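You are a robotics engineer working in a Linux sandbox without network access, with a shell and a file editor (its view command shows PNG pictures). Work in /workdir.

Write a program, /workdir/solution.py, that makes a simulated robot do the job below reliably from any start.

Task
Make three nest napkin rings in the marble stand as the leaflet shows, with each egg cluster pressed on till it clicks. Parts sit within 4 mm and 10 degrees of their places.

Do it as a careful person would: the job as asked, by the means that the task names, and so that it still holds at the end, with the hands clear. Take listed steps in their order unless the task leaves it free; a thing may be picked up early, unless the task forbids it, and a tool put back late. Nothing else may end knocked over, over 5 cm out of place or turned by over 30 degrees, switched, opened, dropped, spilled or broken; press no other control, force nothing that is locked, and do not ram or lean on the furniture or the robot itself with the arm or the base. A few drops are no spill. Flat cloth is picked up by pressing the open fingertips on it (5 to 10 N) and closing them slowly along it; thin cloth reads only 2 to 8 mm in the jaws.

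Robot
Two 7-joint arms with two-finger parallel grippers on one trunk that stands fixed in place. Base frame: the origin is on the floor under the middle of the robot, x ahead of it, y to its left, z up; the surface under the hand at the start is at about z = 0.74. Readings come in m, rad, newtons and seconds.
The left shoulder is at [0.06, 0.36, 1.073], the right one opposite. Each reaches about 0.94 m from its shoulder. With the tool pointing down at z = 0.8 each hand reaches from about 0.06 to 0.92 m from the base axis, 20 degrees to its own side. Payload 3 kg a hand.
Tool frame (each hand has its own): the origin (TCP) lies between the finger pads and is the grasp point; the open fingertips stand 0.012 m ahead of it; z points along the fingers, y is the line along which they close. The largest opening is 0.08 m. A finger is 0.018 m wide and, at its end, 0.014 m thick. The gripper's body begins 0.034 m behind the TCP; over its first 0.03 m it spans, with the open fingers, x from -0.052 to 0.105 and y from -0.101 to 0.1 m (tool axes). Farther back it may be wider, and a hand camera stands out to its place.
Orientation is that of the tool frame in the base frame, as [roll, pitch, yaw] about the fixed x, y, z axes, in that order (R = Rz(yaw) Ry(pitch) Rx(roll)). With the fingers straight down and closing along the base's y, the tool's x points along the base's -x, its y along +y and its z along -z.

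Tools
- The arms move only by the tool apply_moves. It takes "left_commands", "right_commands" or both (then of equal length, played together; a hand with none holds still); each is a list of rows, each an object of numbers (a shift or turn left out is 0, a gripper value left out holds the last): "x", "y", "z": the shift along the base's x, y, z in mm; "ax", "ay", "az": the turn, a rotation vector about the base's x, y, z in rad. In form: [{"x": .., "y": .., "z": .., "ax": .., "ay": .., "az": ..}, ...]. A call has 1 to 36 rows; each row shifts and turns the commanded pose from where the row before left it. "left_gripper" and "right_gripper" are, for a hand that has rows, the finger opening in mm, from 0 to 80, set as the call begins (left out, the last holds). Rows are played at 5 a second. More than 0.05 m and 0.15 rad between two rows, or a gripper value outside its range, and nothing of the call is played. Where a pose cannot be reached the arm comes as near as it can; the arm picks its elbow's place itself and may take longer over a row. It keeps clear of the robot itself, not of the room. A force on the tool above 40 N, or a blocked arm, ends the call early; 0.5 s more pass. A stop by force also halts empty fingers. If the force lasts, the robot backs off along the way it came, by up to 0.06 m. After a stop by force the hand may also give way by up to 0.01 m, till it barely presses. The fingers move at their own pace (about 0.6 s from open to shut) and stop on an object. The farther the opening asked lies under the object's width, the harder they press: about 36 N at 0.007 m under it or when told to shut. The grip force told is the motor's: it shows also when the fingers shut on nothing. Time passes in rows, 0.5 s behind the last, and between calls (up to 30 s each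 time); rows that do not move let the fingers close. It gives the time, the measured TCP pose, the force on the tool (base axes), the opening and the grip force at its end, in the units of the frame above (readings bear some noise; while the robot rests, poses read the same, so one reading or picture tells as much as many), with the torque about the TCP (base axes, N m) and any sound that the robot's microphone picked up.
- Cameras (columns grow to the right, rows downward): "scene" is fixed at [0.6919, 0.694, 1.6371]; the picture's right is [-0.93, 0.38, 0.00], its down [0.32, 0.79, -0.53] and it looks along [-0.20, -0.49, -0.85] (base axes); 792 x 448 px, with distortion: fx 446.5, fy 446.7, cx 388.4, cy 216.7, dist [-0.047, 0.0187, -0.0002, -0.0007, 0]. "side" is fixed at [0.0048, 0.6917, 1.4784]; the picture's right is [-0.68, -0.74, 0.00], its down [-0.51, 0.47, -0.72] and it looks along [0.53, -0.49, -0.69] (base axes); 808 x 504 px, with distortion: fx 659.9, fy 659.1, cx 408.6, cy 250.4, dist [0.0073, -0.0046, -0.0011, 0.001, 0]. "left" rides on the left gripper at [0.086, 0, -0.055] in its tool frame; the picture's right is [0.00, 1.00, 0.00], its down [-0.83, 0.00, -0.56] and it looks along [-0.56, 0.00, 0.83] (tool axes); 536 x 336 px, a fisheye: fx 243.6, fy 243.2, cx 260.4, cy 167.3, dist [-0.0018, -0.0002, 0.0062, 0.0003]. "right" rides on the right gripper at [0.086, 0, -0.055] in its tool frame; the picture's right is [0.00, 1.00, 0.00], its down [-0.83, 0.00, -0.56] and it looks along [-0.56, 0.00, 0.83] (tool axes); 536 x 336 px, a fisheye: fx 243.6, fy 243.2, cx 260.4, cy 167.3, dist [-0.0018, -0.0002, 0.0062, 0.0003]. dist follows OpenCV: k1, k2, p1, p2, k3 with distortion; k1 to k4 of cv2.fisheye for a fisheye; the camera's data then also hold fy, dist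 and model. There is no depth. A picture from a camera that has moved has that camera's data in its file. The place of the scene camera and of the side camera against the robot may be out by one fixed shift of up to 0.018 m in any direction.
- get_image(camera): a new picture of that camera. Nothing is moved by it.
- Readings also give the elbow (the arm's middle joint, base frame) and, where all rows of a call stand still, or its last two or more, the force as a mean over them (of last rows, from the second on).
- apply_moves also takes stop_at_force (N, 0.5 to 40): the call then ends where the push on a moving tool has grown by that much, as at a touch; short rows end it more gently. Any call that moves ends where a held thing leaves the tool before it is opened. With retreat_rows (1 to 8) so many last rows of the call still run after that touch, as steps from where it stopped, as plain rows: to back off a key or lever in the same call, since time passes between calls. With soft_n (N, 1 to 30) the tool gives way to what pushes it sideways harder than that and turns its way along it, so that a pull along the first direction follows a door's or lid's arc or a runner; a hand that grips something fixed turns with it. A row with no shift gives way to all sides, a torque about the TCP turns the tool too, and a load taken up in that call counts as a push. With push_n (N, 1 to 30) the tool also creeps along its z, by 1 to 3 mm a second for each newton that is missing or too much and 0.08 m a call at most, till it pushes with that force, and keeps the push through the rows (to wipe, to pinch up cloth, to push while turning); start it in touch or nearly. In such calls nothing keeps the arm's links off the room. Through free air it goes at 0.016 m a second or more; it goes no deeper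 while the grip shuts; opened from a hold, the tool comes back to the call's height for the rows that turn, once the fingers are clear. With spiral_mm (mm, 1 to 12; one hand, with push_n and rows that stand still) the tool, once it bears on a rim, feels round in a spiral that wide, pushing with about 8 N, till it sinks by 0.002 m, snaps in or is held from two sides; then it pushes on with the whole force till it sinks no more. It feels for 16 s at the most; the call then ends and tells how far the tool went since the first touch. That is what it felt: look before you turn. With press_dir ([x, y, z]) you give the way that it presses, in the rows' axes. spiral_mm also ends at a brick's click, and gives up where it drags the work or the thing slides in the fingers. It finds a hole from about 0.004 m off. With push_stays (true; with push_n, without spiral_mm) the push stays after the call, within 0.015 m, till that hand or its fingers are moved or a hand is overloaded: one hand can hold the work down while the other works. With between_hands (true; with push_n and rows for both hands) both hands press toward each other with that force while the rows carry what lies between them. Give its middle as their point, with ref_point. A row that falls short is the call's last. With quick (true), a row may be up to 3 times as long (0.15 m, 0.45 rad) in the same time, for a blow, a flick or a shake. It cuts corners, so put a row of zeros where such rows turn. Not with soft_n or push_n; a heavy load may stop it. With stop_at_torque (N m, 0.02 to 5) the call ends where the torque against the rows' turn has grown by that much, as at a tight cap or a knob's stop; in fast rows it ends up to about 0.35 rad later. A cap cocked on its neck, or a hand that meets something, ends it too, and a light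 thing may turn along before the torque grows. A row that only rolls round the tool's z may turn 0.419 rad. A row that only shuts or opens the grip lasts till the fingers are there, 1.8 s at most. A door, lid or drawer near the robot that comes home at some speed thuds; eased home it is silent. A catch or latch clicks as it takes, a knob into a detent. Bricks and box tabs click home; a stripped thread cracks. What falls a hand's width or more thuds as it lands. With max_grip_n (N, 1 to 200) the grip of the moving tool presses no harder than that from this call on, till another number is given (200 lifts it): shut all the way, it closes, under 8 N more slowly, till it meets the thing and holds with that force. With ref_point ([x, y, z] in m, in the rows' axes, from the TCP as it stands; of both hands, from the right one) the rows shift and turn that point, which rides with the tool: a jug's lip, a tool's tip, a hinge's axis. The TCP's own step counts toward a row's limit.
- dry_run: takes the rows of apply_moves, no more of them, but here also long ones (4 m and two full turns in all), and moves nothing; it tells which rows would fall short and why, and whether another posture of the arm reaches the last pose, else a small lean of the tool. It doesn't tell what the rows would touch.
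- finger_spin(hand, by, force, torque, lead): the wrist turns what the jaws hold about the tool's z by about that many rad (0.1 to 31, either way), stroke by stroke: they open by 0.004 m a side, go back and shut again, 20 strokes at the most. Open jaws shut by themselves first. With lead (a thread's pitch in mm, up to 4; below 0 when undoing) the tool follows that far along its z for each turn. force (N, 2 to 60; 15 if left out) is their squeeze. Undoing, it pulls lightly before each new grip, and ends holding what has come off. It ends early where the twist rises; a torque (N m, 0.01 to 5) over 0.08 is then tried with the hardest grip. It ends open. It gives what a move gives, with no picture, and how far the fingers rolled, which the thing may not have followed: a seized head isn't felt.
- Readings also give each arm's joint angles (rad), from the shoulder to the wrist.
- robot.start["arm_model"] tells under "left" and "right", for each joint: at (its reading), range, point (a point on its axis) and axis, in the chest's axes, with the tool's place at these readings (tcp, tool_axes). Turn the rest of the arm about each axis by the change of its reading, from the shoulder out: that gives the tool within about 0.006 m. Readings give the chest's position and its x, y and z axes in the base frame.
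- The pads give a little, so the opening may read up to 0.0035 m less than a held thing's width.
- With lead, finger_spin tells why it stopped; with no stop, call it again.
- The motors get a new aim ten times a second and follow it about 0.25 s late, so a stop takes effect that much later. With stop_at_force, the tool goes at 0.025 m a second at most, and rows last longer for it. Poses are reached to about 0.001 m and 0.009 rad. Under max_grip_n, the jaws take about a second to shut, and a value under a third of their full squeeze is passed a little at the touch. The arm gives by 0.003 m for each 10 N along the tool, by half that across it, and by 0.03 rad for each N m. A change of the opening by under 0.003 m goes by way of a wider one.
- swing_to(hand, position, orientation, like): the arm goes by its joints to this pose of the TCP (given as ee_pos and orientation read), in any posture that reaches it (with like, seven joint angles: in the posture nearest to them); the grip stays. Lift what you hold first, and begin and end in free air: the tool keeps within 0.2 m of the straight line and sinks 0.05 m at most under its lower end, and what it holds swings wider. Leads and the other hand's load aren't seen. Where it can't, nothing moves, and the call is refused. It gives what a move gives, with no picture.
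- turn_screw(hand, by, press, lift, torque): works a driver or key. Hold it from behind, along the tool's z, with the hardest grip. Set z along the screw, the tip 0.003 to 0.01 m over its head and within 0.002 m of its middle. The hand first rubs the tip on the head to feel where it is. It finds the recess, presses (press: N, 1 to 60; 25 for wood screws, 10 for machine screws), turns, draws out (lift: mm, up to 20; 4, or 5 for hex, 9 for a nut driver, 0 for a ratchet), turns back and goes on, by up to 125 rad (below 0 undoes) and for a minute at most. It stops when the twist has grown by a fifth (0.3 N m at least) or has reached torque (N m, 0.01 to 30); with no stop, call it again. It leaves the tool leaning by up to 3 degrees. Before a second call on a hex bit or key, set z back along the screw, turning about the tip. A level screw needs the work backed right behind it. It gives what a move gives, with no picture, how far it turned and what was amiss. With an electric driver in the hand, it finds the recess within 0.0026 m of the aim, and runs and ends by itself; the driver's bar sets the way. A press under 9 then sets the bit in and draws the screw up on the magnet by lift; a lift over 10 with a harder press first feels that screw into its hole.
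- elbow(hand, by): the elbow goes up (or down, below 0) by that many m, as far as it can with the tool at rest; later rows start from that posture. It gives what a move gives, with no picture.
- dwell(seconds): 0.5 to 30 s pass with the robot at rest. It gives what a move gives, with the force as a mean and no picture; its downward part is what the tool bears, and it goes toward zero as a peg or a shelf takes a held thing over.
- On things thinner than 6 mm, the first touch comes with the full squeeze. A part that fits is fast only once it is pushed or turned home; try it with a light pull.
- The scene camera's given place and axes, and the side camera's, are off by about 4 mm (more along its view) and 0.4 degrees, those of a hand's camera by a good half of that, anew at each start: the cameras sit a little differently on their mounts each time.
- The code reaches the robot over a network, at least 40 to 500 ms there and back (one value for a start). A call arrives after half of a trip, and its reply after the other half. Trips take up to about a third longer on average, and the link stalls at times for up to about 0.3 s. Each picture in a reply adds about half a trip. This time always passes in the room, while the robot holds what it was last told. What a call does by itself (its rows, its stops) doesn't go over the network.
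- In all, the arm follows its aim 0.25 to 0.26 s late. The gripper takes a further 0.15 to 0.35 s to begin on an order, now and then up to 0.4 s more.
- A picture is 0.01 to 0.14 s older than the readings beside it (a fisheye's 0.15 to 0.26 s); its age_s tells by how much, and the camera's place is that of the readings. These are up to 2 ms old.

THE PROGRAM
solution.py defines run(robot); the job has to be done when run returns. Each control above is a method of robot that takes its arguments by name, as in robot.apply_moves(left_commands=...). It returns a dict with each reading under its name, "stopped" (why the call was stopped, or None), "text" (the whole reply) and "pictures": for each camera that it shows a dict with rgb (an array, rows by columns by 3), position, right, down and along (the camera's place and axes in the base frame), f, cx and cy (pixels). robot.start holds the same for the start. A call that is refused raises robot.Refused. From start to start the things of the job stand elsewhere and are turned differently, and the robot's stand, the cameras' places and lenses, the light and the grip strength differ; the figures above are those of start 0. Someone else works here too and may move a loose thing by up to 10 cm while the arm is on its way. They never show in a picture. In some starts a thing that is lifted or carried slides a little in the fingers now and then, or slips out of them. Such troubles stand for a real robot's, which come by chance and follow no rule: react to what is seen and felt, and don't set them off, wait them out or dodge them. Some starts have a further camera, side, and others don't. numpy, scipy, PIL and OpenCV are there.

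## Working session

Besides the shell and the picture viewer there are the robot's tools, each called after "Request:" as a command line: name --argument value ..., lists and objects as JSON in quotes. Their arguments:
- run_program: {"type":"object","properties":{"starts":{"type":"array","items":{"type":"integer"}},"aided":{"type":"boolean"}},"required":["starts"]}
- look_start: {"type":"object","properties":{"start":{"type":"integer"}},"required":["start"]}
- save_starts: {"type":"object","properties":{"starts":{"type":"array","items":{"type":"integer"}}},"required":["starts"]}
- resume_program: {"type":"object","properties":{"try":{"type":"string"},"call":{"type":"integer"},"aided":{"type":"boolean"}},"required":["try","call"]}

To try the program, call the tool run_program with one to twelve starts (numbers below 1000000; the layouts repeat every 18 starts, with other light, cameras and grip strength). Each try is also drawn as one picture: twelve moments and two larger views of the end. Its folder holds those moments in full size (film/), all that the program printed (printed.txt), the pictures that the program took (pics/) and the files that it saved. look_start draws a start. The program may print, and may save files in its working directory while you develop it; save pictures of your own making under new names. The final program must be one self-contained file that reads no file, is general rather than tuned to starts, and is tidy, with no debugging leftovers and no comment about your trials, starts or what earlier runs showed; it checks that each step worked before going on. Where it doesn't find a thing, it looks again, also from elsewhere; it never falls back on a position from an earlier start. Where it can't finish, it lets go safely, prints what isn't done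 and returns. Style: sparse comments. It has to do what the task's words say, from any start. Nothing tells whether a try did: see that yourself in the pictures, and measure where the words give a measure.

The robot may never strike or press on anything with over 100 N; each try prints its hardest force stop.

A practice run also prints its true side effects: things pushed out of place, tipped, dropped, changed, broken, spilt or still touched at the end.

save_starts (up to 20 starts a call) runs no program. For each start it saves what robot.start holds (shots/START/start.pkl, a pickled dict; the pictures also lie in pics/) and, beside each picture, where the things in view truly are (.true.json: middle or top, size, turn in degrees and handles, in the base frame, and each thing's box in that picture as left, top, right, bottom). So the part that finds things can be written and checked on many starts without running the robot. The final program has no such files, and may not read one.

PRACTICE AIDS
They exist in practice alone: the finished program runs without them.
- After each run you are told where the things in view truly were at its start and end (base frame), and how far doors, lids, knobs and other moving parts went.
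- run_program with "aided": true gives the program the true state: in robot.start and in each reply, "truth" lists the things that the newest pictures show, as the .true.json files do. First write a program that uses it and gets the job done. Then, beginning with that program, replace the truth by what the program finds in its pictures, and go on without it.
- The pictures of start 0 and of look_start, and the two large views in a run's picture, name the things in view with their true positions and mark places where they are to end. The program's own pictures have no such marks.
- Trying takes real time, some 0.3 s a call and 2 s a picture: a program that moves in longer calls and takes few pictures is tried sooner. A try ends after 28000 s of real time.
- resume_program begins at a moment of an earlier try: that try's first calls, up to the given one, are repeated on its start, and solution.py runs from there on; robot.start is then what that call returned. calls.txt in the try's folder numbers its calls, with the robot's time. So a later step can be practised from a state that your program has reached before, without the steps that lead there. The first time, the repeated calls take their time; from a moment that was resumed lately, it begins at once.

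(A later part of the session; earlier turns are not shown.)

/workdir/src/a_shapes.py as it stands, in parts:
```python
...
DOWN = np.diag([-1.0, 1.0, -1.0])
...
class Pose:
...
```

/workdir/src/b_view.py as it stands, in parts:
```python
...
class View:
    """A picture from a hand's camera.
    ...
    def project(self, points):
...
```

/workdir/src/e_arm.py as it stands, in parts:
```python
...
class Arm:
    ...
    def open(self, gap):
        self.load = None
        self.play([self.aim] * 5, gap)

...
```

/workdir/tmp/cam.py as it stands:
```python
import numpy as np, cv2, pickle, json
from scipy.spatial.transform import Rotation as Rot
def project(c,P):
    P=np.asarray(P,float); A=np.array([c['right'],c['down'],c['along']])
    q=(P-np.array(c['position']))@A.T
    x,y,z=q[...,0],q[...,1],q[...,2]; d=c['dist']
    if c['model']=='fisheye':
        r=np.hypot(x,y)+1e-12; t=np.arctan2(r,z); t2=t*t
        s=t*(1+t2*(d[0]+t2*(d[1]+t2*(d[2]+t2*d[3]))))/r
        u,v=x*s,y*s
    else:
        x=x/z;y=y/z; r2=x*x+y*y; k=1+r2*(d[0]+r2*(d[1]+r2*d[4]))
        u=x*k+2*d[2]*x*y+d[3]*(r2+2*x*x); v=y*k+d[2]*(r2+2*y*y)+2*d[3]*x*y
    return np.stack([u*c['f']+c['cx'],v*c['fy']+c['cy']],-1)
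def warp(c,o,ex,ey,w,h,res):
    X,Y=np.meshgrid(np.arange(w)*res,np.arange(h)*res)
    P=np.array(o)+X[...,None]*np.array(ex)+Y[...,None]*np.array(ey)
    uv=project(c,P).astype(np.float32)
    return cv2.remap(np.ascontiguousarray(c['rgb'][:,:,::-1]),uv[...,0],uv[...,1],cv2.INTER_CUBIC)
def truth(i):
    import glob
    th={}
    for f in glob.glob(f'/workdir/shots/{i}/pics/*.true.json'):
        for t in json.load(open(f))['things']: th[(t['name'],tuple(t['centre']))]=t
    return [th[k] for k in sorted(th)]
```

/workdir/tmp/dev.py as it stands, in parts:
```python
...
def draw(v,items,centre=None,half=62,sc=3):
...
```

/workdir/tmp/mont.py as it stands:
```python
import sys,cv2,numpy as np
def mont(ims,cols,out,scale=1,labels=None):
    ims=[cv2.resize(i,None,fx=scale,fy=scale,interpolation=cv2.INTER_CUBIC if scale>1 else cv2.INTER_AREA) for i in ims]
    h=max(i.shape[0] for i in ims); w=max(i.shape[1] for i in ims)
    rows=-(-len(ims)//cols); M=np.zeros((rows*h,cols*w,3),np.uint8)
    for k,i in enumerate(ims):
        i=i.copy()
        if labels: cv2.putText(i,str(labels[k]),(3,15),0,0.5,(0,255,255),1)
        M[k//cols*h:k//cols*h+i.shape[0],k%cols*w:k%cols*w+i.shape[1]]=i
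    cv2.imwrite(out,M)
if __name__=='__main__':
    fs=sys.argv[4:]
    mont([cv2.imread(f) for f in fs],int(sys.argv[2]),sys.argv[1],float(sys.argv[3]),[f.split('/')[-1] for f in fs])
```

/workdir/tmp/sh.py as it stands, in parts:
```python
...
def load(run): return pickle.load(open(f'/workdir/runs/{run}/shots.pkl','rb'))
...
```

Request:
run_program --starts '[75,76,77,78,79,80,81,82,83,84,85,86]' --aided false

```text
start 75: the program ran to its end; ended at 3682 s after 1621 calls; force stops 0; side effects: none; picture: runs/030_start75/film.png
truly, at the start (base frame, m): marble stand middle [0.589, 0.057, 0.751], turned -87.0 degrees; steel hoop middle [0.417, 0.038, 0.773], turned -105.0 degrees; fern sprig middle [0.681, 0.458, 0.744], turned 142.0 degrees; twig nest middle [0.486, 0.094, 0.747], turned 106.0 degrees; steel hoop middle [0.387, 0.172, 0.773], turned 176.0 degrees; fern sprig middle [0.534, 0.307, 0.744], turned -62.0 degrees; twig nest middle [0.61, -0.191, 0.747], turned 141.0 degrees; steel hoop middle [0.747, 0.074, 0.773], turned 37.0 degrees; fern sprig middle [0.484, 0.43, 0.744], turned 175.0 degrees; twig nest middle [0.464, -0.1, 0.747], turned -34.0 degrees; egg cluster middle [0.662, -0.095, 0.753], turned 85.0 degrees; egg cluster middle [0.664, -0.023, 0.753], turned -84.0 degrees; egg cluster middle [0.74, -0.185, 0.753], turned -18.0 degrees; leaflet middle [0.906, 0.064, 0.873], turned -92.0 degrees; bud vase middle [0.97, -0.46, 0.815], turned -70.0 degrees
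truly, at the end (base frame, m): marble stand middle [0.589, 0.057, 0.751], turned -87.0 degrees; steel hoop middle [0.584, 0.156, 0.784], turned -87.0 degrees; fern sprig middle [0.589, 0.058, 0.803], turned 94.0 degrees; twig nest middle [0.589, 0.057, 0.814], turned 19.0 degrees; steel hoop middle [0.589, 0.057, 0.784], turned 93.0 degrees; fern sprig middle [0.594, -0.044, 0.803], turned -88.0 degrees; twig nest middle [0.595, -0.044, 0.814], turned 144.0 degrees; steel hoop middle [0.594, -0.044, 0.784], turned 93.0 degrees; fern sprig middle [0.583, 0.156, 0.803], turned -84.0 degrees; twig nest middle [0.583, 0.156, 0.814], turned 1.0 degrees; egg cluster middle [0.594, 0.003, 0.774], turned -39.0 degrees; egg cluster middle [0.589, 0.055, 0.825], turned -88.0 degrees; egg cluster middle [0.584, 0.154, 0.825], turned -86.0 degrees
the fern slipped out of the fingers
a stray fern has been drawn out into the open
the egg cluster slipped out of the fingers
no egg cluster was found that a hand can take
no egg cluster was found that a hand can take
no egg cluster was found that a hand can take
no egg cluster was found that a hand can take
no egg cluster was found that a hand can take
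no egg cluster was found that a hand can take
Not done: ring 3 lacks its egg cluster.

start 76: the program ran to its end; ended at 709 s after 356 calls; force stops 0; side effects: none; picture: runs/030_start76/film.png
truly, at the start (base frame, m): marble stand middle [0.604, 0.135, 0.751], turned 11.0 degrees; steel hoop middle [0.471, -0.003, 0.773], turned 28.0 degrees; fern sprig middle [0.803, 0.427, 0.744], turned 4.0 degrees; twig nest middle [0.772, -0.051, 0.747], turned -127.0 degrees; steel hoop middle [0.56, 0.243, 0.773], turned 149.0 degrees; fern sprig middle [0.722, 0.427, 0.744], turned 28.0 degrees; twig nest middle [0.605, 0.011, 0.747], turned -99.0 degrees; steel hoop middle [0.758, 0.335, 0.773], turned -160.0 degrees; fern sprig middle [0.569, 0.518, 0.744], turned -165.0 degrees; twig nest middle [0.528, -0.193, 0.747], turned 51.0 degrees; egg cluster middle [0.423, -0.064, 0.753], turned 117.0 degrees; egg cluster middle [0.88, -0.166, 0.753], turned 123.0 degrees; egg cluster middle [0.689, -0.287, 0.753], turned 160.0 degrees; leaflet middle [0.945, 0.141, 0.873], turned -92.0 degrees
truly, at the end (base frame, m): marble stand middle [0.604, 0.135, 0.751], turned 11.0 degrees; steel hoop middle [0.603, 0.136, 0.784], turned -169.0 degrees; fern sprig middle [0.7, 0.154, 0.803], turned 10.0 degrees; twig nest middle [0.7, 0.154, 0.814], turned -146.0 degrees; steel hoop middle [0.506, 0.117, 0.784], turned -169.0 degrees; fern sprig middle [0.506, 0.118, 0.803], turned 12.0 degrees; twig nest middle [0.507, 0.117, 0.814], turned -119.0 degrees; steel hoop middle [0.7, 0.154, 0.784], turned -169.0 degrees; fern sprig middle [0.603, 0.136, 0.803], turned -169.0 degrees; twig nest middle [0.603, 0.135, 0.814], turned 92.0 degrees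; egg cluster middle [0.508, 0.117, 0.825], turned 11.0 degrees; egg cluster middle [0.702, 0.154, 0.825], turned 11.0 degrees; egg cluster middle [0.605, 0.136, 0.825], turned 12.0 degrees
the egg cluster is no longer where it was

start 77: the program ran to its end; ended at 688 s after 292 calls; force stops 0; side effects: none; picture: runs/030_start77/film.png
truly, at the start (base frame, m): marble stand middle [0.601, 0.101, 0.751], turned -90.0 degrees; steel hoop middle [0.454, 0.248, 0.773], turned 129.0 degrees; fern sprig middle [0.745, 0.421, 0.744], turned 0.0 degrees; twig nest middle [0.654, -0.181, 0.747], turned 81.0 degrees; steel hoop middle [0.7, 0.385, 0.773], turned 82.0 degrees; fern sprig middle [0.588, 0.327, 0.744], turned 165.0 degrees; twig nest middle [0.614, -0.308, 0.747], turned -26.0 degrees; steel hoop middle [0.529, 0.07, 0.773], turned 66.0 degrees; fern sprig middle [0.622, 0.474, 0.744], turned 134.0 degrees; twig nest middle [0.694, 0.221, 0.747], turned -82.0 degrees; egg cluster middle [0.533, -0.076, 0.753], turned 85.0 degrees; egg cluster middle [0.512, -0.213, 0.753], turned 8.0 degrees; egg cluster middle [0.697, 0.072, 0.753], turned -16.0 degrees; leaflet middle [0.901, 0.17, 0.873], turned -91.0 degrees
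truly, at the end (base frame, m): marble stand middle [0.601, 0.101, 0.751], turned -90.0 degrees; steel hoop middle [0.601, 0.201, 0.784], turned 90.0 degrees; fern sprig middle [0.601, 0.0, 0.803], turned 90.0 degrees; twig nest middle [0.601, 0.102, 0.814], turned 111.0 degrees; steel hoop middle [0.601, 0.0, 0.784], turned 89.0 degrees; fern sprig middle [0.601, 0.201, 0.803], turned -90.0 degrees; twig nest middle [0.601, 0.201, 0.814], turned 4.0 degrees; steel hoop middle [0.601, 0.101, 0.784], turned 90.0 degrees; fern sprig middle [0.601, 0.101, 0.803], turned 90.0 degrees; twig nest middle [0.601, 0.0, 0.814], turned -150.0 degrees; egg cluster middle [0.601, 0.099, 0.825], turned -91.0 degrees; egg cluster middle [0.601, 0.199, 0.825], turned -91.0 degrees; egg cluster middle [0.601, -0.002, 0.825], turned -90.0 degrees

start 78: the program ran to its end; ended at 660 s after 297 calls; force stops 0; side effects: none; picture: runs/030_start78/film.png
truly, at the start (base frame, m): marble stand middle [0.624, 0.121, 0.751], turned -87.0 degrees; steel hoop middle [0.479, 0.416, 0.773], turned 147.0 degrees; fern sprig middle [0.396, 0.257, 0.744], turned -73.0 degrees; twig nest middle [0.603, -0.133, 0.747], turned -90.0 degrees; steel hoop middle [0.545, 0.341, 0.773], turned -172.0 degrees; fern sprig middle [0.642, 0.398, 0.744], turned 101.0 degrees; twig nest middle [0.508, 0.058, 0.747], turned -4.0 degrees; steel hoop middle [0.727, 0.005, 0.773], turned -106.0 degrees; fern sprig middle [0.508, 0.178, 0.744], turned -172.0 degrees; twig nest middle [0.597, -0.283, 0.747], turned -125.0 degrees; egg cluster middle [0.743, -0.243, 0.753], turned -14.0 degrees; egg cluster middle [0.675, -0.116, 0.753], turned -180.0 degrees; egg cluster middle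 [0.503, -0.253, 0.753], turned 99.0 degrees; leaflet middle [0.898, 0.08, 0.873], turned -90.0 degrees
truly, at the end (base frame, m): marble stand middle [0.624, 0.121, 0.751], turned -87.0 degrees; steel hoop middle [0.62, 0.221, 0.784], turned 93.0 degrees; fern sprig middle [0.625, 0.121, 0.803], turned -86.0 degrees; twig nest middle [0.62, 0.22, 0.814], turned -56.0 degrees; steel hoop middle [0.625, 0.121, 0.784], turned 93.0 degrees; fern sprig middle [0.62, 0.221, 0.803], turned 94.0 degrees; twig nest middle [0.625, 0.12, 0.814], turned -61.0 degrees; steel hoop middle [0.63, 0.02, 0.784], turned -87.0 degrees; fern sprig middle [0.63, 0.02, 0.803], turned -86.0 degrees; twig nest middle [0.63, 0.02, 0.814], turned -92.0 degrees; egg cluster middle [0.63, 0.018, 0.825], turned -87.0 degrees; egg cluster middle [0.625, 0.119, 0.825], turned -88.0 degrees; egg cluster middle [0.62, 0.219, 0.825], turned -87.0 degrees

start 79: the program ran to its end; ended at 689 s after 343 calls; force stops 0; side effects: none; picture: runs/030_start79/film.png
truly, at the start (base frame, m): marble stand middle [0.585, 0.18, 0.751], turned -78.0 degrees; steel hoop middle [0.694, 0.051, 0.773], turned -96.0 degrees; fern sprig middle [0.756, 0.185, 0.744], turned 113.0 degrees; twig nest middle [0.443, 0.212, 0.747], turned 97.0 degrees; steel hoop middle [0.441, 0.149, 0.773], turned 165.0 degrees; fern sprig middle [0.713, 0.454, 0.744], turned 139.0 degrees; twig nest middle [0.452, 0.065, 0.747], turned 33.0 degrees; steel hoop middle [0.577, 0.383, 0.773], turned 151.0 degrees; fern sprig middle [0.384, 0.366, 0.744], turned -84.0 degrees; twig nest middle [0.794, -0.111, 0.747], turned -177.0 degrees; egg cluster middle [0.691, -0.154, 0.753], turned 90.0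 degrees; egg cluster middle [0.866, -0.175, 0.753], turned 48.0 degrees; egg cluster middle [0.71, -0.082, 0.753], turned -76.0 degrees; leaflet middle [0.928, 0.162, 0.873], turned -91.0 degrees
truly, at the end (base frame, m): marble stand middle [0.585, 0.18, 0.751], turned -78.0 degrees; steel hoop middle [0.606, 0.083, 0.785], turned -78.0 degrees; fern sprig middle [0.565, 0.276, 0.803], turned 102.0 degrees; twig nest middle [0.585, 0.179, 0.814], turned 39.0 degrees; steel hoop middle [0.585, 0.179, 0.784], turned 102.0 degrees; fern sprig middle [0.585, 0.179, 0.803], turned 103.0 degrees; twig nest middle [0.565, 0.276, 0.815], turned 45.0 degrees; steel hoop middle [0.565, 0.276, 0.784], turned 102.0 degrees; fern sprig middle [0.606, 0.082, 0.803], turned -78.0 degrees; twig nest middle [0.606, 0.082, 0.815], turned -165.0 degrees; egg cluster middle [0.585, 0.177, 0.825], turned -77.0 degrees; egg cluster middle [0.607, 0.08, 0.825], turned -77.0 degrees; egg cluster middle [0.565, 0.274, 0.825], turned -78.0 degrees
the fern slipped out of the fingers

start 80: the program ran to its end; ended at 619 s after 291 calls; force stops 0; side effects: none; picture: runs/030_start80/film.png
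truly, at the start (base frame, m): marble stand middle [0.605, 0.05, 0.751], turned -90.0 degrees; steel hoop middle [0.614, 0.341, 0.773], turned 23.0 degrees; fern sprig middle [0.476, 0.092, 0.744], turned 129.0 degrees; twig nest middle [0.52, -0.014, 0.747], turned -179.0 degrees; steel hoop middle [0.729, 0.041, 0.773], turned -30.0 degrees; fern sprig middle [0.41, 0.257, 0.744], turned 109.0 degrees; twig nest middle [0.704, -0.151, 0.747], turned -70.0 degrees; steel hoop middle [0.69, 0.28, 0.773], turned 178.0 degrees; fern sprig middle [0.527, 0.228, 0.744], turned 90.0 degrees; twig nest middle [0.712, 0.155, 0.747], turned -15.0 degrees; egg cluster middle [0.419, -0.147, 0.753], turned -157.0 degrees; egg cluster middle [0.734, -0.07, 0.753], turned -136.0 degrees; egg cluster middle [0.48, -0.217, 0.753], turned 52.0 degrees; leaflet middle [0.917, 0.062, 0.873], turned -90.0 degrees
truly, at the end (base frame, m): marble stand middle [0.605, 0.05, 0.751], turned -90.0 degrees; steel hoop middle [0.606, -0.051, 0.784], turned -90.0 degrees; fern sprig middle [0.605, -0.051, 0.803], turned -90.0 degrees; twig nest middle [0.606, -0.051, 0.814], turned 61.0 degrees; steel hoop middle [0.604, 0.05, 0.784], turned -90.0 degrees; fern sprig middle [0.605, 0.05, 0.803], turned 90.0 degrees; twig nest middle [0.604, 0.05, 0.814], turned -40.0 degrees; steel hoop middle [0.606, 0.151, 0.784], turned 90.0 degrees; fern sprig middle [0.606, 0.151, 0.803], turned 90.0 degrees; twig nest middle [0.605, 0.151, 0.814], turned -46.0 degrees; egg cluster middle [0.606, 0.149, 0.825], turned -91.0 degrees; egg cluster middle [0.604, 0.048, 0.825], turned -90.0 degrees; egg cluster middle [0.605, -0.053, 0.825], turned -91.0 degrees

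start 81: the program ran to its end; ended at 1276 s after 624 calls; force stops 0; side effects: none; picture: runs/030_start81/film.png
truly, at the start (base frame, m): marble stand middle [0.59, 0.35, 0.751], turned 88.0 degrees; steel hoop middle [0.67, 0.279, 0.773], turned -69.0 degrees; fern sprig middle [0.513, 0.103, 0.744], turned -137.0 degrees; twig nest middle [0.732, -0.112, 0.747], turned 53.0 degrees; steel hoop middle [0.751, 0.342, 0.773], turned 81.0 degrees; fern sprig middle [0.415, 0.428, 0.744], turned 160.0 degrees; twig nest middle [0.447, -0.044, 0.747], turned -21.0 degrees; steel hoop middle [0.623, 0.146, 0.773], turned -60.0 degrees; fern sprig middle [0.43, 0.307, 0.744], turned -119.0 degrees; twig nest middle [0.726, 0.028, 0.747], turned -106.0 degrees; egg cluster middle [0.653, 0.012, 0.753], turned 173.0 degrees; egg cluster middle [0.562, -0.005, 0.753], turned -9.0 degrees; egg cluster middle [0.742, 0.174, 0.753], turned 79.0 degrees
truly, at the end (base frame, m): marble stand middle [0.59, 0.35, 0.751], turned 88.0 degrees; steel hoop middle [0.592, 0.45, 0.784], turned -92.0 degrees; fern sprig middle [0.587, 0.248, 0.803], turned -90.0 degrees; twig nest middle [0.586, 0.248, 0.814], turned 51.0 degrees; steel hoop middle [0.587, 0.248, 0.784], turned 88.0 degrees; fern sprig middle [0.59, 0.349, 0.803], turned -91.0 degrees; twig nest middle [0.59, 0.348, 0.814], turned -12.0 degrees; steel hoop middle [0.59, 0.349, 0.784], turned -92.0 degrees; fern sprig middle [0.592, 0.449, 0.803], turned -91.0 degrees; twig nest middle [0.592, 0.45, 0.814], turned -107.0 degrees; egg cluster middle [0.592, 0.448, 0.825], turned -92.0 degrees; egg cluster middle [0.59, 0.347, 0.825], turned -91.0 degrees; egg cluster middle [0.587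, 0.246, 0.825], turned -90.0 degrees
the fern is no longer where it was
the nest slipped out of the fingers
the egg cluster slipped out of the fingers
a stray egg cluster has been put down anew
a stray egg cluster has been put down anew

start 82: the program ran to its end; ended at 706 s after 326 calls; force stops 0; side effects: none; picture: runs/030_start82/film.png
truly, at the start (base frame, m): marble stand middle [0.605, 0.2, 0.751], turned -90.0 degrees; steel hoop middle [0.451, 0.329, 0.773], turned -10.0 degrees; fern sprig middle [0.711, 0.369, 0.744], turned -54.0 degrees; twig nest middle [0.711, 0.034, 0.747], turned 79.0 degrees; steel hoop middle [0.707, 0.162, 0.773], turned 36.0 degrees; fern sprig middle [0.519, 0.423, 0.744], turned 35.0 degrees; twig nest middle [0.733, 0.267, 0.747], turned -152.0 degrees; steel hoop middle [0.762, 0.505, 0.773], turned 77.0 degrees; fern sprig middle [0.481, 0.186, 0.744], turned -35.0 degrees; twig nest middle [0.847, -0.116, 0.747], turned 29.0 degrees; egg cluster middle [0.552, -0.044, 0.753], turned 146.0 degrees; egg cluster middle [0.646, -0.013, 0.753], turned 156.0 degrees; egg cluster middle [0.612, -0.189, 0.753], turned 95.0 degrees; leaflet middle [0.905, 0.256, 0.873], turned -91.0 degrees
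truly, at the end (base frame, m): marble stand middle [0.605, 0.2, 0.751], turned -90.0 degrees; steel hoop middle [0.604, 0.299, 0.784], turned -90.0 degrees; fern sprig middle [0.605, 0.101, 0.803], turned 90.0 degrees; twig nest middle [0.604, 0.299, 0.814], turned 112.0 degrees; steel hoop middle [0.604, 0.2, 0.784], turned 90.0 degrees; fern sprig middle [0.604, 0.2, 0.803], turned 90.0 degrees; twig nest middle [0.604, 0.2, 0.814], turned -64.0 degrees; steel hoop middle [0.605, 0.1, 0.784], turned 90.0 degrees; fern sprig middle [0.604, 0.299, 0.803], turned 90.0 degrees; twig nest middle [0.605, 0.1, 0.814], turned 89.0 degrees; egg cluster middle [0.604, 0.297, 0.825], turned -90.0 degrees; egg cluster middle [0.604, 0.198, 0.825], turned -90.0 degrees; egg cluster middle [0.605, 0.098, 0.825], turned -91.0 degrees

start 83: the program ran to its end; ended at 597 s after 286 calls; force stops 0; side effects: none; picture: runs/030_start83/film.png
truly, at the start (base frame, m): marble stand middle [0.481, 0.198, 0.751], turned 167.0 degrees; steel hoop middle [0.58, 0.08, 0.773], turned -109.0 degrees; fern sprig middle [0.594, 0.4, 0.744], turned 129.0 degrees; twig nest middle [0.596, -0.214, 0.747], turned 9.0 degrees; steel hoop middle [0.708, 0.304, 0.773], turned -132.0 degrees; fern sprig middle [0.358, 0.344, 0.744], turned -150.0 degrees; twig nest middle [0.452, -0.223, 0.747], turned 89.0 degrees; steel hoop middle [0.506, 0.463, 0.773], turned 66.0 degrees; fern sprig middle [0.606, 0.54, 0.744], turned 113.0 degrees; twig nest middle [0.735, -0.058, 0.747], turned -17.0 degrees; egg cluster middle [0.61, -0.03, 0.753], turned -137.0 degrees; egg cluster middle [0.353, 0.029, 0.753], turned 159.0 degrees; egg cluster middle [0.487, -0.064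, 0.753], turned -43.0 degrees; bud vase middle [0.97, -0.36, 0.815], turned -70.0 degrees; leaflet middle [0.887, 0.252, 0.873], turned -90.0 degrees
truly, at the end (base frame, m): marble stand middle [0.481, 0.198, 0.751], turned 167.0 degrees; steel hoop middle [0.48, 0.198, 0.784], turned -13.0 degrees; fern sprig middle [0.382, 0.219, 0.803], turned -13.0 degrees; twig nest middle [0.58, 0.176, 0.814], turned 26.0 degrees; steel hoop middle [0.58, 0.175, 0.784], turned -13.0 degrees; fern sprig middle [0.579, 0.176, 0.803], turned 168.0 degrees; twig nest middle [0.382, 0.219, 0.814], turned 126.0 degrees; steel hoop middle [0.383, 0.219, 0.784], turned 167.0 degrees; fern sprig middle [0.481, 0.199, 0.803], turned -12.0 degrees; twig nest middle [0.48, 0.198, 0.814], turned 0.0 degrees; egg cluster middle [0.482, 0.198, 0.825], turned -12.0 degrees; egg cluster middle [0.582, 0.175, 0.825], turned -13.0 degrees; egg cluster middle [0.384, 0.219, 0.825], turned -12.0 degrees

start 84: the program ran to its end; ended at 905 s after 505 calls; force stops 0; side effects: none; picture: runs/030_start84/film.png
truly, at the start (base frame, m): marble stand middle [0.649, 0.195, 0.751], turned -88.0 degrees; steel hoop middle [0.795, 0.226, 0.773], turned -93.0 degrees; fern sprig middle [0.674, 0.425, 0.744], turned 104.0 degrees; twig nest middle [0.82, -0.003, 0.747], turned 96.0 degrees; steel hoop middle [0.473, 0.152, 0.773], turned -49.0 degrees; fern sprig middle [0.505, 0.32, 0.744], turned -88.0 degrees; twig nest middle [0.515, -0.141, 0.747], turned -79.0 degrees; steel hoop middle [0.785, 0.317, 0.773], turned 56.0 degrees; fern sprig middle [0.4, 0.436, 0.744], turned -50.0 degrees; twig nest middle [0.735, -0.176, 0.747], turned 90.0 degrees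; egg cluster middle [0.779, 0.163, 0.753], turned -177.0 degrees; egg cluster middle [0.738, -0.002, 0.753], turned -76.0 degrees; egg cluster middle [0.483, 0.046, 0.753], turned 118.0 degrees
truly, at the end (base frame, m): marble stand middle [0.649, 0.195, 0.751], turned -88.0 degrees; steel hoop middle [0.649, 0.194, 0.784], turned 92.0 degrees; fern sprig middle [0.652, 0.095, 0.803], turned 93.0 degrees; twig nest middle [0.651, 0.095, 0.814], turned 130.0 degrees; steel hoop middle [0.645, 0.294, 0.784], turned -88.0 degrees; fern sprig middle [0.645, 0.294, 0.803], turned -88.0 degrees; twig nest middle [0.645, 0.294, 0.814], turned -47.0 degrees; steel hoop middle [0.652, 0.095, 0.784], turned 92.0 degrees; fern sprig middle [0.649, 0.194, 0.803], turned -88.0 degrees; twig nest middle [0.649, 0.193, 0.814], turned 67.0 degrees; egg cluster middle [0.649, 0.192, 0.825], turned -88.0 degrees; egg cluster middle [0.652, 0.093, 0.825], turned -89.0 degrees; egg cluster middle [0.645, 0.292, 0.825], turned -88.0 degrees
the hoop slipped out of the fingers
a stray hoop has been put down anew
a stray hoop has been put down anew

start 85: the program ran to its end; ended at 723 s after 358 calls; force stops 0; side effects: none; picture: runs/030_start85/film.png
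truly, at the start (base frame, m): marble stand middle [0.615, 0.206, 0.751], turned 169.0 degrees; steel hoop middle [0.576, 0.031, 0.773], turned -62.0 degrees; fern sprig middle [0.371, 0.467, 0.744], turned -126.0 degrees; twig nest middle [0.353, -0.037, 0.747], turned 38.0 degrees; steel hoop middle [0.561, 0.307, 0.773], turned 9.0 degrees; fern sprig middle [0.709, 0.56, 0.744], turned -125.0 degrees; twig nest middle [0.586, -0.136, 0.747], turned -152.0 degrees; steel hoop middle [0.755, 0.414, 0.773], turned -123.0 degrees; fern sprig middle [0.557, 0.398, 0.744], turned 112.0 degrees; twig nest middle [0.75, 0.011, 0.747], turned -102.0 degrees; egg cluster middle [0.622, -0.038, 0.753], turned 167.0 degrees; egg cluster middle [0.666, 0.041, 0.753], turned 144.0 degrees; egg cluster middle [0.724, -0.142, 0.753], turned -157.0 degrees; bud vase middle [0.97, -0.36, 0.815], turned -70.0 degrees; leaflet middle [0.907, 0.164, 0.873], turned -90.0 degrees
truly, at the end (base frame, m): marble stand middle [0.615, 0.206, 0.751], turned 169.0 degrees; steel hoop middle [0.615, 0.206, 0.784], turned -12.0 degrees; fern sprig middle [0.713, 0.187, 0.803], turned 169.0 degrees; twig nest middle [0.615, 0.206, 0.814], turned 86.0 degrees; steel hoop middle [0.517, 0.226, 0.784], turned -11.0 degrees; fern sprig middle [0.616, 0.206, 0.803], turned 168.0 degrees; twig nest middle [0.518, 0.226, 0.814], turned -134.0 degrees; steel hoop middle [0.713, 0.186, 0.784], turned -11.0 degrees; fern sprig middle [0.518, 0.227, 0.803], turned -12.0 degrees; twig nest middle [0.713, 0.187, 0.814], turned -143.0 degrees; egg cluster middle [0.519, 0.226, 0.825], turned -12.0 degrees; egg cluster middle [0.617, 0.206, 0.825], turned -11.0 degrees; egg cluster middle [0.715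, 0.186, 0.825], turned -12.0 degrees
the egg cluster is no longer where it was

start 86: the program ran to its end; ended at 1160 s after 564 calls; force stops 0; side effects: none; picture: runs/030_start86/film.png
truly, at the start (base frame, m): marble stand middle [0.621, 0.056, 0.751], turned -96.0 degrees; steel hoop middle [0.606, 0.286, 0.773], turned -128.0 degrees; fern sprig middle [0.355, 0.211, 0.744], turned 125.0 degrees; twig nest middle [0.524, 0.162, 0.747], turned 146.0 degrees; steel hoop middle [0.712, 0.192, 0.773], turned 74.0 degrees; fern sprig middle [0.621, 0.431, 0.744], turned 98.0 degrees; twig nest middle [0.422, -0.278, 0.747], turned -144.0 degrees; steel hoop middle [0.446, 0.091, 0.773], turned 166.0 degrees; fern sprig middle [0.389, 0.423, 0.744], turned -126.0 degrees; twig nest middle [0.641, -0.164, 0.747], turned -22.0 degrees; egg cluster middle [0.51, -0.09, 0.753], turned -23.0 degrees; egg cluster middle [0.646, -0.342, 0.753], turned 158.0 degrees; egg cluster middle [0.876, -0.159, 0.753], turned 83.0 degrees; leaflet middle [0.856, 0.205, 0.873], turned -91.0 degrees; bud vase middle [0.97, -0.41, 0.815], turned -70.0 degrees
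truly, at the end (base frame, m): marble stand middle [0.621, 0.056, 0.751], turned -96.0 degrees; steel hoop middle [0.63, 0.155, 0.784], turned 84.0 degrees; fern sprig middle [0.61, -0.044, 0.803], turned -97.0 degrees; twig nest middle [0.611, -0.044, 0.814], turned 121.0 degrees; steel hoop middle [0.611, -0.044, 0.784], turned 84.0 degrees; fern sprig middle [0.63, 0.155, 0.803], turned 85.0 degrees; twig nest middle [0.63, 0.155, 0.814], turned -119.0 degrees; steel hoop middle [0.621, 0.056, 0.784], turned 84.0 degrees; fern sprig middle [0.621, 0.055, 0.803], turned -96.0 degrees; twig nest middle [0.621, 0.055, 0.814], turned 3.0 degrees; egg cluster middle [0.63, 0.153, 0.825], turned -95.0 degrees; egg cluster middle [0.621, 0.054, 0.825], turned -96.0 degrees; egg cluster middle [0.611, -0.046, 0.825], turned -96.0 degrees
the hoop slipped out of the fingers
a stray hoop has been put down anew
a stray hoop has been put down anew
```

```bash
cd /workdir; ls runs/030_start75 runs/030_start75/film; ls runs/030_start75/pics | wc -l; head -5 runs/030_start75/calls.txt; grep -n -i -E "left the tool|stopped" runs/030_start75/calls.txt | head
```

```text
runs/030_start75:
calls.txt
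film
film.png
pics
printed.txt
solution.py

runs/030_start75/film:
00_0s.png
01_88s.png
02_148s.png
03_303s.png
04_609s.png
05_944s.png
06_1168s.png
07_1600s.png
08_2198s.png
09_2845s.png
10_3157s.png
11_3682s.png
972
1 2.1 s apply_moves
2 2.2 s get_image
3 5.5 s apply_moves
4 5.6 s get_image
5 9.5 s apply_moves
```

View /workdir/runs/030_start75/film.png

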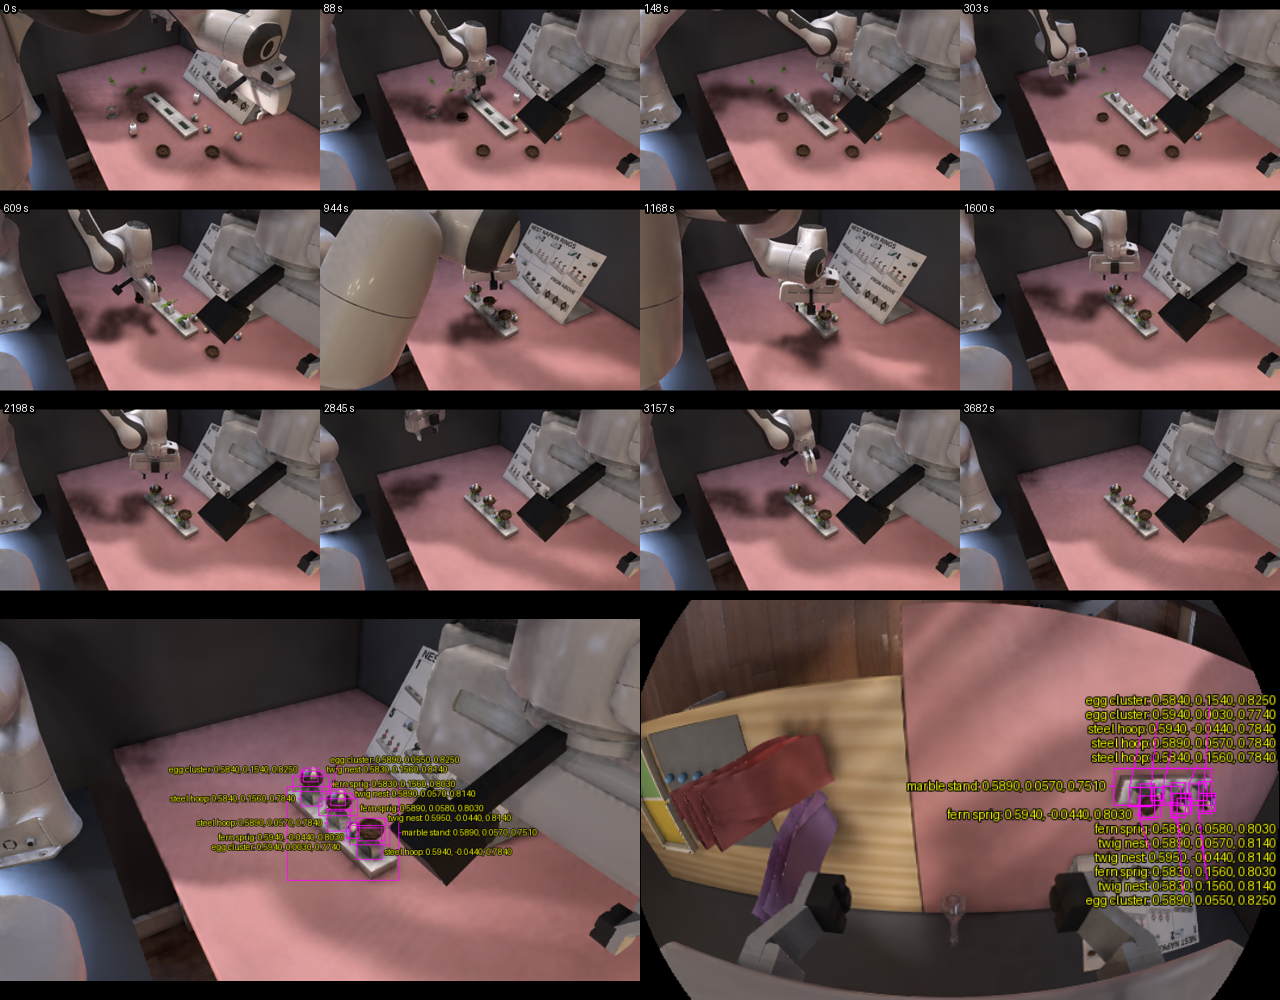

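```bash
cd /workdir; ls runs/030_start75/pics | sed -n '1,6p'; ls runs/030_start75/pics/*.png | sed 's/.*\///' | tr '\n' ' ' | cut -c1-3000; echo; cat runs/030_start75/pics/$(ls runs/030_start75/pics | grep json | sed -n 100p); cat tmp/sh.py; awk '{print $4}' runs/030_start75/calls.txt | sort | uniq -c
```

```text
000_left.json
000_left.png
000_right.json
000_right.png
000_scene.json
000_scene.png
000_left.png 000_right.png 000_scene.png 000_side.png 002_right.png 005_right.png 009_left.png 011_left.png 014_left.png 016_left.png 023_left.png 025_left.png 028_left.png 031_left.png 035_left.png 040_left.png 044_left.png 053_left.png 062_left.png 068_left.png 071_left.png 081_left.png 090_left.png 093_left.png 097_left.png 1001_right.png 1007_right.png 1014_left.png 1017_left.png 1020_left.png 1023_left.png 1026_left.png 1033_left.png 1036_left.png 1038_left.png 1040_left.png 1042_left.png 1048_left.png 1051_left.png 1053_left.png 1055_left.png 1057_left.png 1064_left.png 1067_left.png 1069_left.png 1071_left.png 1073_left.png 1079_left.png 1081_left.png 1083_left.png 1085_left.png 1087_left.png 108_left.png 1091_left.png 1093_left.png 1096_right.png 1098_right.png 1100_right.png 1103_left.png 1105_left.png 1107_left.png 1109_left.png 1115_right.png 1117_right.png 1119_right.png 1121_right.png 1125_right.png 1129_right.png 1131_right.png 1133_right.png 1135_right.png 1139_right.png 1143_right.png 1145_right.png 1147_right.png 1149_right.png 1154_right.png 1160_right.png 1162_right.png 1164_right.png 1166_right.png 116_left.png 1170_right.png 1175_right.png 1177_right.png 1179_right.png 1181_right.png 1185_right.png 1190_right.png 1192_right.png 1194_right.png 1196_right.png 1200_right.png 1207_left.png 1209_left.png 1212_left.png 1214_left.png 1218_left.png 121_left.png 1225_left.png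 1227_left.png 1229_left.png 1231_left.png 1233_left.png 1239_left.png 1241_left.png 1243_left.png 1245_left.png 1247_left.png 124_left.png 1253_left.png 1255_left.png 1257_left.png 1259_left.png 1261_left.png 1268_left.png 1270_left.png 1272_left.png 1274_left.png 1277_left.png 1281_left.png 1283_left.png 1286_right.png 1288_right.png 1290_right.png 1294_left.png 1296_left.png 1298_left.png 1300_left.png 1305_right.png 1307_right.png 1309_right.png 1311_right.png 1315_right.png 1322_left.png 1324_left.png 1327_left.png 1330_left.png 1333_left.png 1342_right.png 1344_right.png 1347_right.png 1350_right.png 1355_right.png 1359_right.png 1361_right.png 1363_right.png 1368_right.png 1372_right.png 1376_right.png 1378_right.png 137_right.png 1380_right.png 1382_right.png 1387_right.png 1392_right.png 1394_right.png 1396_right.png 1398_right.png 139_right.png 1402_right.png 1408_right.png 1410_right.png 1412_right.png 1414_right.png 1418_right.png 1425_left.png 1428_left.png 1431_left.png 1434_left.png 1436_left.png 1443_left.png 1445_left.png 1447_left.png 1449_left.png 144_left.png 1451_left.png 1458_left.png 1460_left.png 1462_left.png 1464_left.png 1466_left.png 1472_left.png 1474_left.png 1477_left.png 1479_left.png 147_left.png 1481_left.png 1488_left.png 1490_left.png 1492_left.png 1494_left.png 1496_left.png 1501_left.png 1503_left.png 1506_right.png 1508_right.png 150_left.png 1510_right.png 1513_left.png 1515_left.png 1517_left.png 1519_left.png 1524_right.png 1526_right.png 1528_right.png 152_left.png 1531_right.png 1536_right.png 1541_right.png 1543_right.p

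{"position": [0.4816, -0.0247, 0.9308], "right": [-0.9048, 0.4259, -0.0063], "down": [0.3484, 0.7485, 0.5642], "along": [0.245, 0.5083, -0.8256], "f": 243.6, "cx": 260.4, "cy": 167.3, "fy": 243.2, "dist": [-0.0018, -0.0002, 0.0062, 0.0003], "model": "fisheye", "age_s": 0.241}from dev import *
SH={s.name:s for s in (*PARTS,STAND,LEAFLET)}; SH.update({f'ring{i}':r for i,r in enumerate(RINGS)})
def load(run): return pickle.load(open(f'/workdir/runs/{run}/shots.pkl','rb'))
def view(s): return View(s['cam'],s['gap'],s['mount'].copy(),s.get('tone'))
def fits(s): return [(SH[n],Pose(p,R)) for n,p,R,sc in s['fits']]
if __name__=='__main__':
    ims=[];lab=[]; half=int(sys.argv[1]); sc=float(sys.argv[2]); cols=int(sys.argv[3])
    for a in sys.argv[4:]:
        run,ks=a.split(':'); S=load(run)
        for k in ks.split(','):
            raw=k.endswith('r'); s=S[int(k.rstrip('r'))]; v=view(s); F=fits(s)
            c=v.project(F[0][1].world(F[0][0].hull.mean(0))) if F else np.array([260.,168])
            ims.append(draw(v,[] if raw else F,centre=c,half=half,sc=sc)); lab.append(k)
    mont(ims,cols,'/workdir/tmp/a.png',1,lab)
    999 apply_moves
    139 elbow
    482 get_image
      1 swing_to
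```

```bash
cd /workdir/tmp; cat dev.py | head -60; cat > fin.py <<'E'
from dev import *
import json,glob,os
from PIL import Image
def pics(run):
    out=[]
    for f in glob.glob(f'/workdir/runs/{run}/pics/*.json'):
        b=os.path.basename(f)[:-5]; n,side=b.split('_')
        if side in('left','right') and int(n)>0: out.append((int(n),side,f))
    return sorted(out)
def pic(f):
    d=json.load(open(f)); d['rgb']=np.array(Image.open(f[:-5]+'.png').convert('RGB')); return d
def V(f,gap=80,mount=None,tone=None): return View(pic(f),gap,np.r_[np.zeros(6),740.] if mount is None else mount,tone)
if __name__=='__main__':
    run=sys.argv[1]; a,b=int(sys.argv[2]),int(sys.argv[3])
    T={int(l.split()[0]):l.split()[1] for l in open(f'/workdir/runs/{run}/calls.txt')}
    for n,side,f in pics(run):
        if a<=n<=b:
            t=V(f).tool; print(n,T.get(n),side[0],t.p.round(0),round(np.degrees(Pose(R=t.R@DOWN).yaw)),round(180-np.degrees(t.tilt)),end=' | ')
E
python fin.py 030_start75 380 640
```

```text
import sys,pickle,glob,json,types
sys.path.insert(0,'/workdir/tmp')
from mont import mont
src=''.join(open(f).read() for f in sorted(glob.glob('/workdir/src/[a-y]_*.py')))
open('/workdir/tmp/sol.py','w').write(src)
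from sol import *
import sol
from cam import truth
np.set_printoptions(precision=2,suppress=True,linewidth=220)
KIND={'steel hoop':HOOP,'fern sprig':FERN,'twig nest':NEST,'egg cluster':EGGS,'marble stand':STAND,'leaflet':LEAFLET}
def tpose(t):
    k=KIND[t['name']]; a=rad(t['yaw']); p=np.array([t['centre'][0]*1000,t['centre'][1]*1000,0.])
    if k is EGGS: p-=2.0*np.array([np.cos(a),np.sin(a),0])
    if k is LEAFLET: a+=np.pi/2; p-=96.5*np.array([np.cos(a),np.sin(a),0])
    return k,Pose(p,spin(a))
def M0(): return np.r_[np.zeros(6),740.]
def things(i): return [tpose(t) for t in truth(i%18) if t['name'] in KIND]
def draw(v,items,centre=None,half=62,sc=3):
    uvs=[v.project(p.world(visible(k,p,v)[:,:3])) for k,p in items]
    im=np.ascontiguousarray(np.uint8(255*(v.rgb[:,:,::-1]/255)**0.75)); c=np.zeros(2); off=0
    im[v.clear==0]=im[v.clear==0]//2+np.uint8([60,0,0])
    if half:
        c=np.round(v.project(items[0][1].p+[0,0,getattr(items[0][0],'height',0)/2]) if centre is None else centre); off=half
        im=cv2.getRectSubPix(im,(2*half+1,2*half+1),(float(c[0]),float(c[1])))
    im=cv2.resize(im,None,fx=sc,fy=sc,interpolation=cv2.INTER_CUBIC)
    for uv in uvs:
        for p in (uv-c+off+0.5)*sc-0.5: cv2.circle(im,tuple(np.int32(np.round(p*4))),2,(0,255,255),-1,cv2.LINE_AA,2)
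    return im
383 783.0 r [594. -42. 117.] 63 0 | 389 795.4 r [596. -43. 127.] 63 1 | 392 800.5 r [ 736. -187.  140.] 137 0 | 395 803.8 r [ 738. -186.   65.] 132 0 | 403 828.7 r [583. 157. 126.] 63 0 | 412 855.0 r [664. -95. 142.] -5 22 | 415 859.7 r [665. -96.  69.] -6 22 | 430 899.0 r [ 680. -171.  221.] 0 0 | 432 904.9 r [ 420. -171.  220.] 0 0 | 435 908.3 l [418. 130. 222.] 0 0 | 438 912.8 l [645. 129. 221.] 0 0 | 442 918.4 l [644. 431. 221.] 0 0 | 444 921.9 l [419. 430. 220.] 0 0 | 450 945.1 r [601.  28. 137.] 65 0 | 452 946.4 r [600.  29. 135.] 20 20 | 454 949.7 r [600.  29. 151.] -20 12 | 456 953.3 r [600.  27. 136.] -65 0 | 461 968.3 r [602.  26. 136.] 120 0 | 465 979.8 r [629. -80. 136.] 65 0 | 467 989.0 r [628. -81. 136.] 20 20 | 469 990.5 r [627. -80. 151.] -20 12 | 471 994.9 r [628. -81. 135.] -65 0 | 476 1000.9 r [629. -82. 137.] 120 0 | 484 1021.5 l [608. 216. 135.] 65 0 | 486 1030.2 l [607. 216. 135.] 20 20 | 489 1035.0 l [608. 215. 151.] -20 12 | 492 1038.7 l [608. 216. 136.] -65 0 | 495 1046.0 l [607. 215. 135.] -120 0 | 503 1073.8 r [589.  57. 137.] 65 0 | 506 1078.6 r [589.  58. 136.] 20 20 | 508 1079.9 r [589.  57. 152.] -20 12 | 510 1083.5 r [589.  57. 135.] -65 0 | 514 1091.2 r [590.  57. 136.] 120 0 | 521 1114.4 l [659.  60. 137.] 65 0 | 525 1121.4 l [659.  60. 136.] 20 20 | 528 1124.9 l [660.  61. 150.] -20 12 | 531 1136.4 l [658.  61. 135.] -65 0 | 534 1145.5 l [658.  62. 135.] -120 0 | 541 1157.1 r [594. -42. 136.] 65 0 | 543 1160.5 r [595. -44. 136.] 20 20 | 545 1168.3 r [595. -43. 151.] -20 12 | 547 1172.2 r [596. -44. 136.] -65 0 | 552 1192.0 r [596. -45. 135.] 120 0 | 559 1201.3 l [519.  53. 136.] 65 0 | 561 1205.5 l [519.  54. 136.] 20 20 | 564 1210.1 l [518.  53. 150.] -20 12 | 566 1216.8 l [518.  54. 135.] -65 0 | 569 1225.1 l [518.  53.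 135.] -120 0 | 577 1240.5 r [665. -40. 137.] 65 0 | 579 1241.5 r [664. -40. 136.] 20 20 | 581 1245.0 r [664. -39. 151.] -20 12 | 583 1253.2 r [664. -39. 136.] -65 0 | 587 1265.5 r [666. -41. 136.] 120 0 | 592 1272.5 r [525. -46. 137.] 65 0 | 594 1275.9 r [525. -47. 137.] 20 20 | 596 1279.5 r [525. -47. 151.] -20 12 | 598 1287.1 r [525. -48. 135.] -65 0 | 603 1297.2 r [526. -49. 137.] 120 0 | 609 1313.7 l [582. 156. 136.] 65 0 | 612 1316.7 l [583. 157. 135.] 20 20 | 615 1324.9 l [583. 156. 150.] -20 12 | 618 1331.4 l [582. 157. 136.] -65 0 | 621 1334.6 l [583. 156. 136.] -120 0 | 629 1349.3 l [653. 161. 135.] 65 0 | 631 1357.5 l [653. 160. 134.] 20 20 | 633 1360.7 l [653. 160. 151.] -20 12 | 635 1364.3 l [653. 161. 135.] -65 0 | 638 1367.6 l [653. 161. 135.] -120 0 | 
```

```bash
cd /workdir/tmp; sed -n 412,432p ../runs/030_start75/calls.txt | tr '\n' ';'; cat > t43.py <<'E'
from fin import *
P={n:f for n,s,f in pics('030_start75')}
ims=[];lab=[]
for n in (450,452,454,456,461,541,543,547):
    v=V(P[n]); ims.append(draw(v,[],centre=v.project(np.array([594,3,35.])),half=60,sc=2.6)); lab.append(str(n))
mont(ims,4,'/workdir/tmp/a.png',1,lab)
E
python t43.py
```

```text
412 855.0 s apply_moves;413 858.2 s apply_moves;414 859.6 s apply_moves;415 859.7 s get_image;416 863.0 s apply_moves;417 863.1 s get_image;418 866.6 s apply_moves;419 866.7 s get_image;420 870.0 s apply_moves;421 870.1 s get_image;422 871.5 s elbow;423 875.3 s apply_moves;424 879.1 s apply_moves;425 882.9 s apply_moves;426 883.0 s get_image;427 891.0 s apply_moves;428 892.2 s elbow;429 895.6 s apply_moves;430 899.0 s apply_moves;431 903.5 s apply_moves;432 904.9 s apply_moves;
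```

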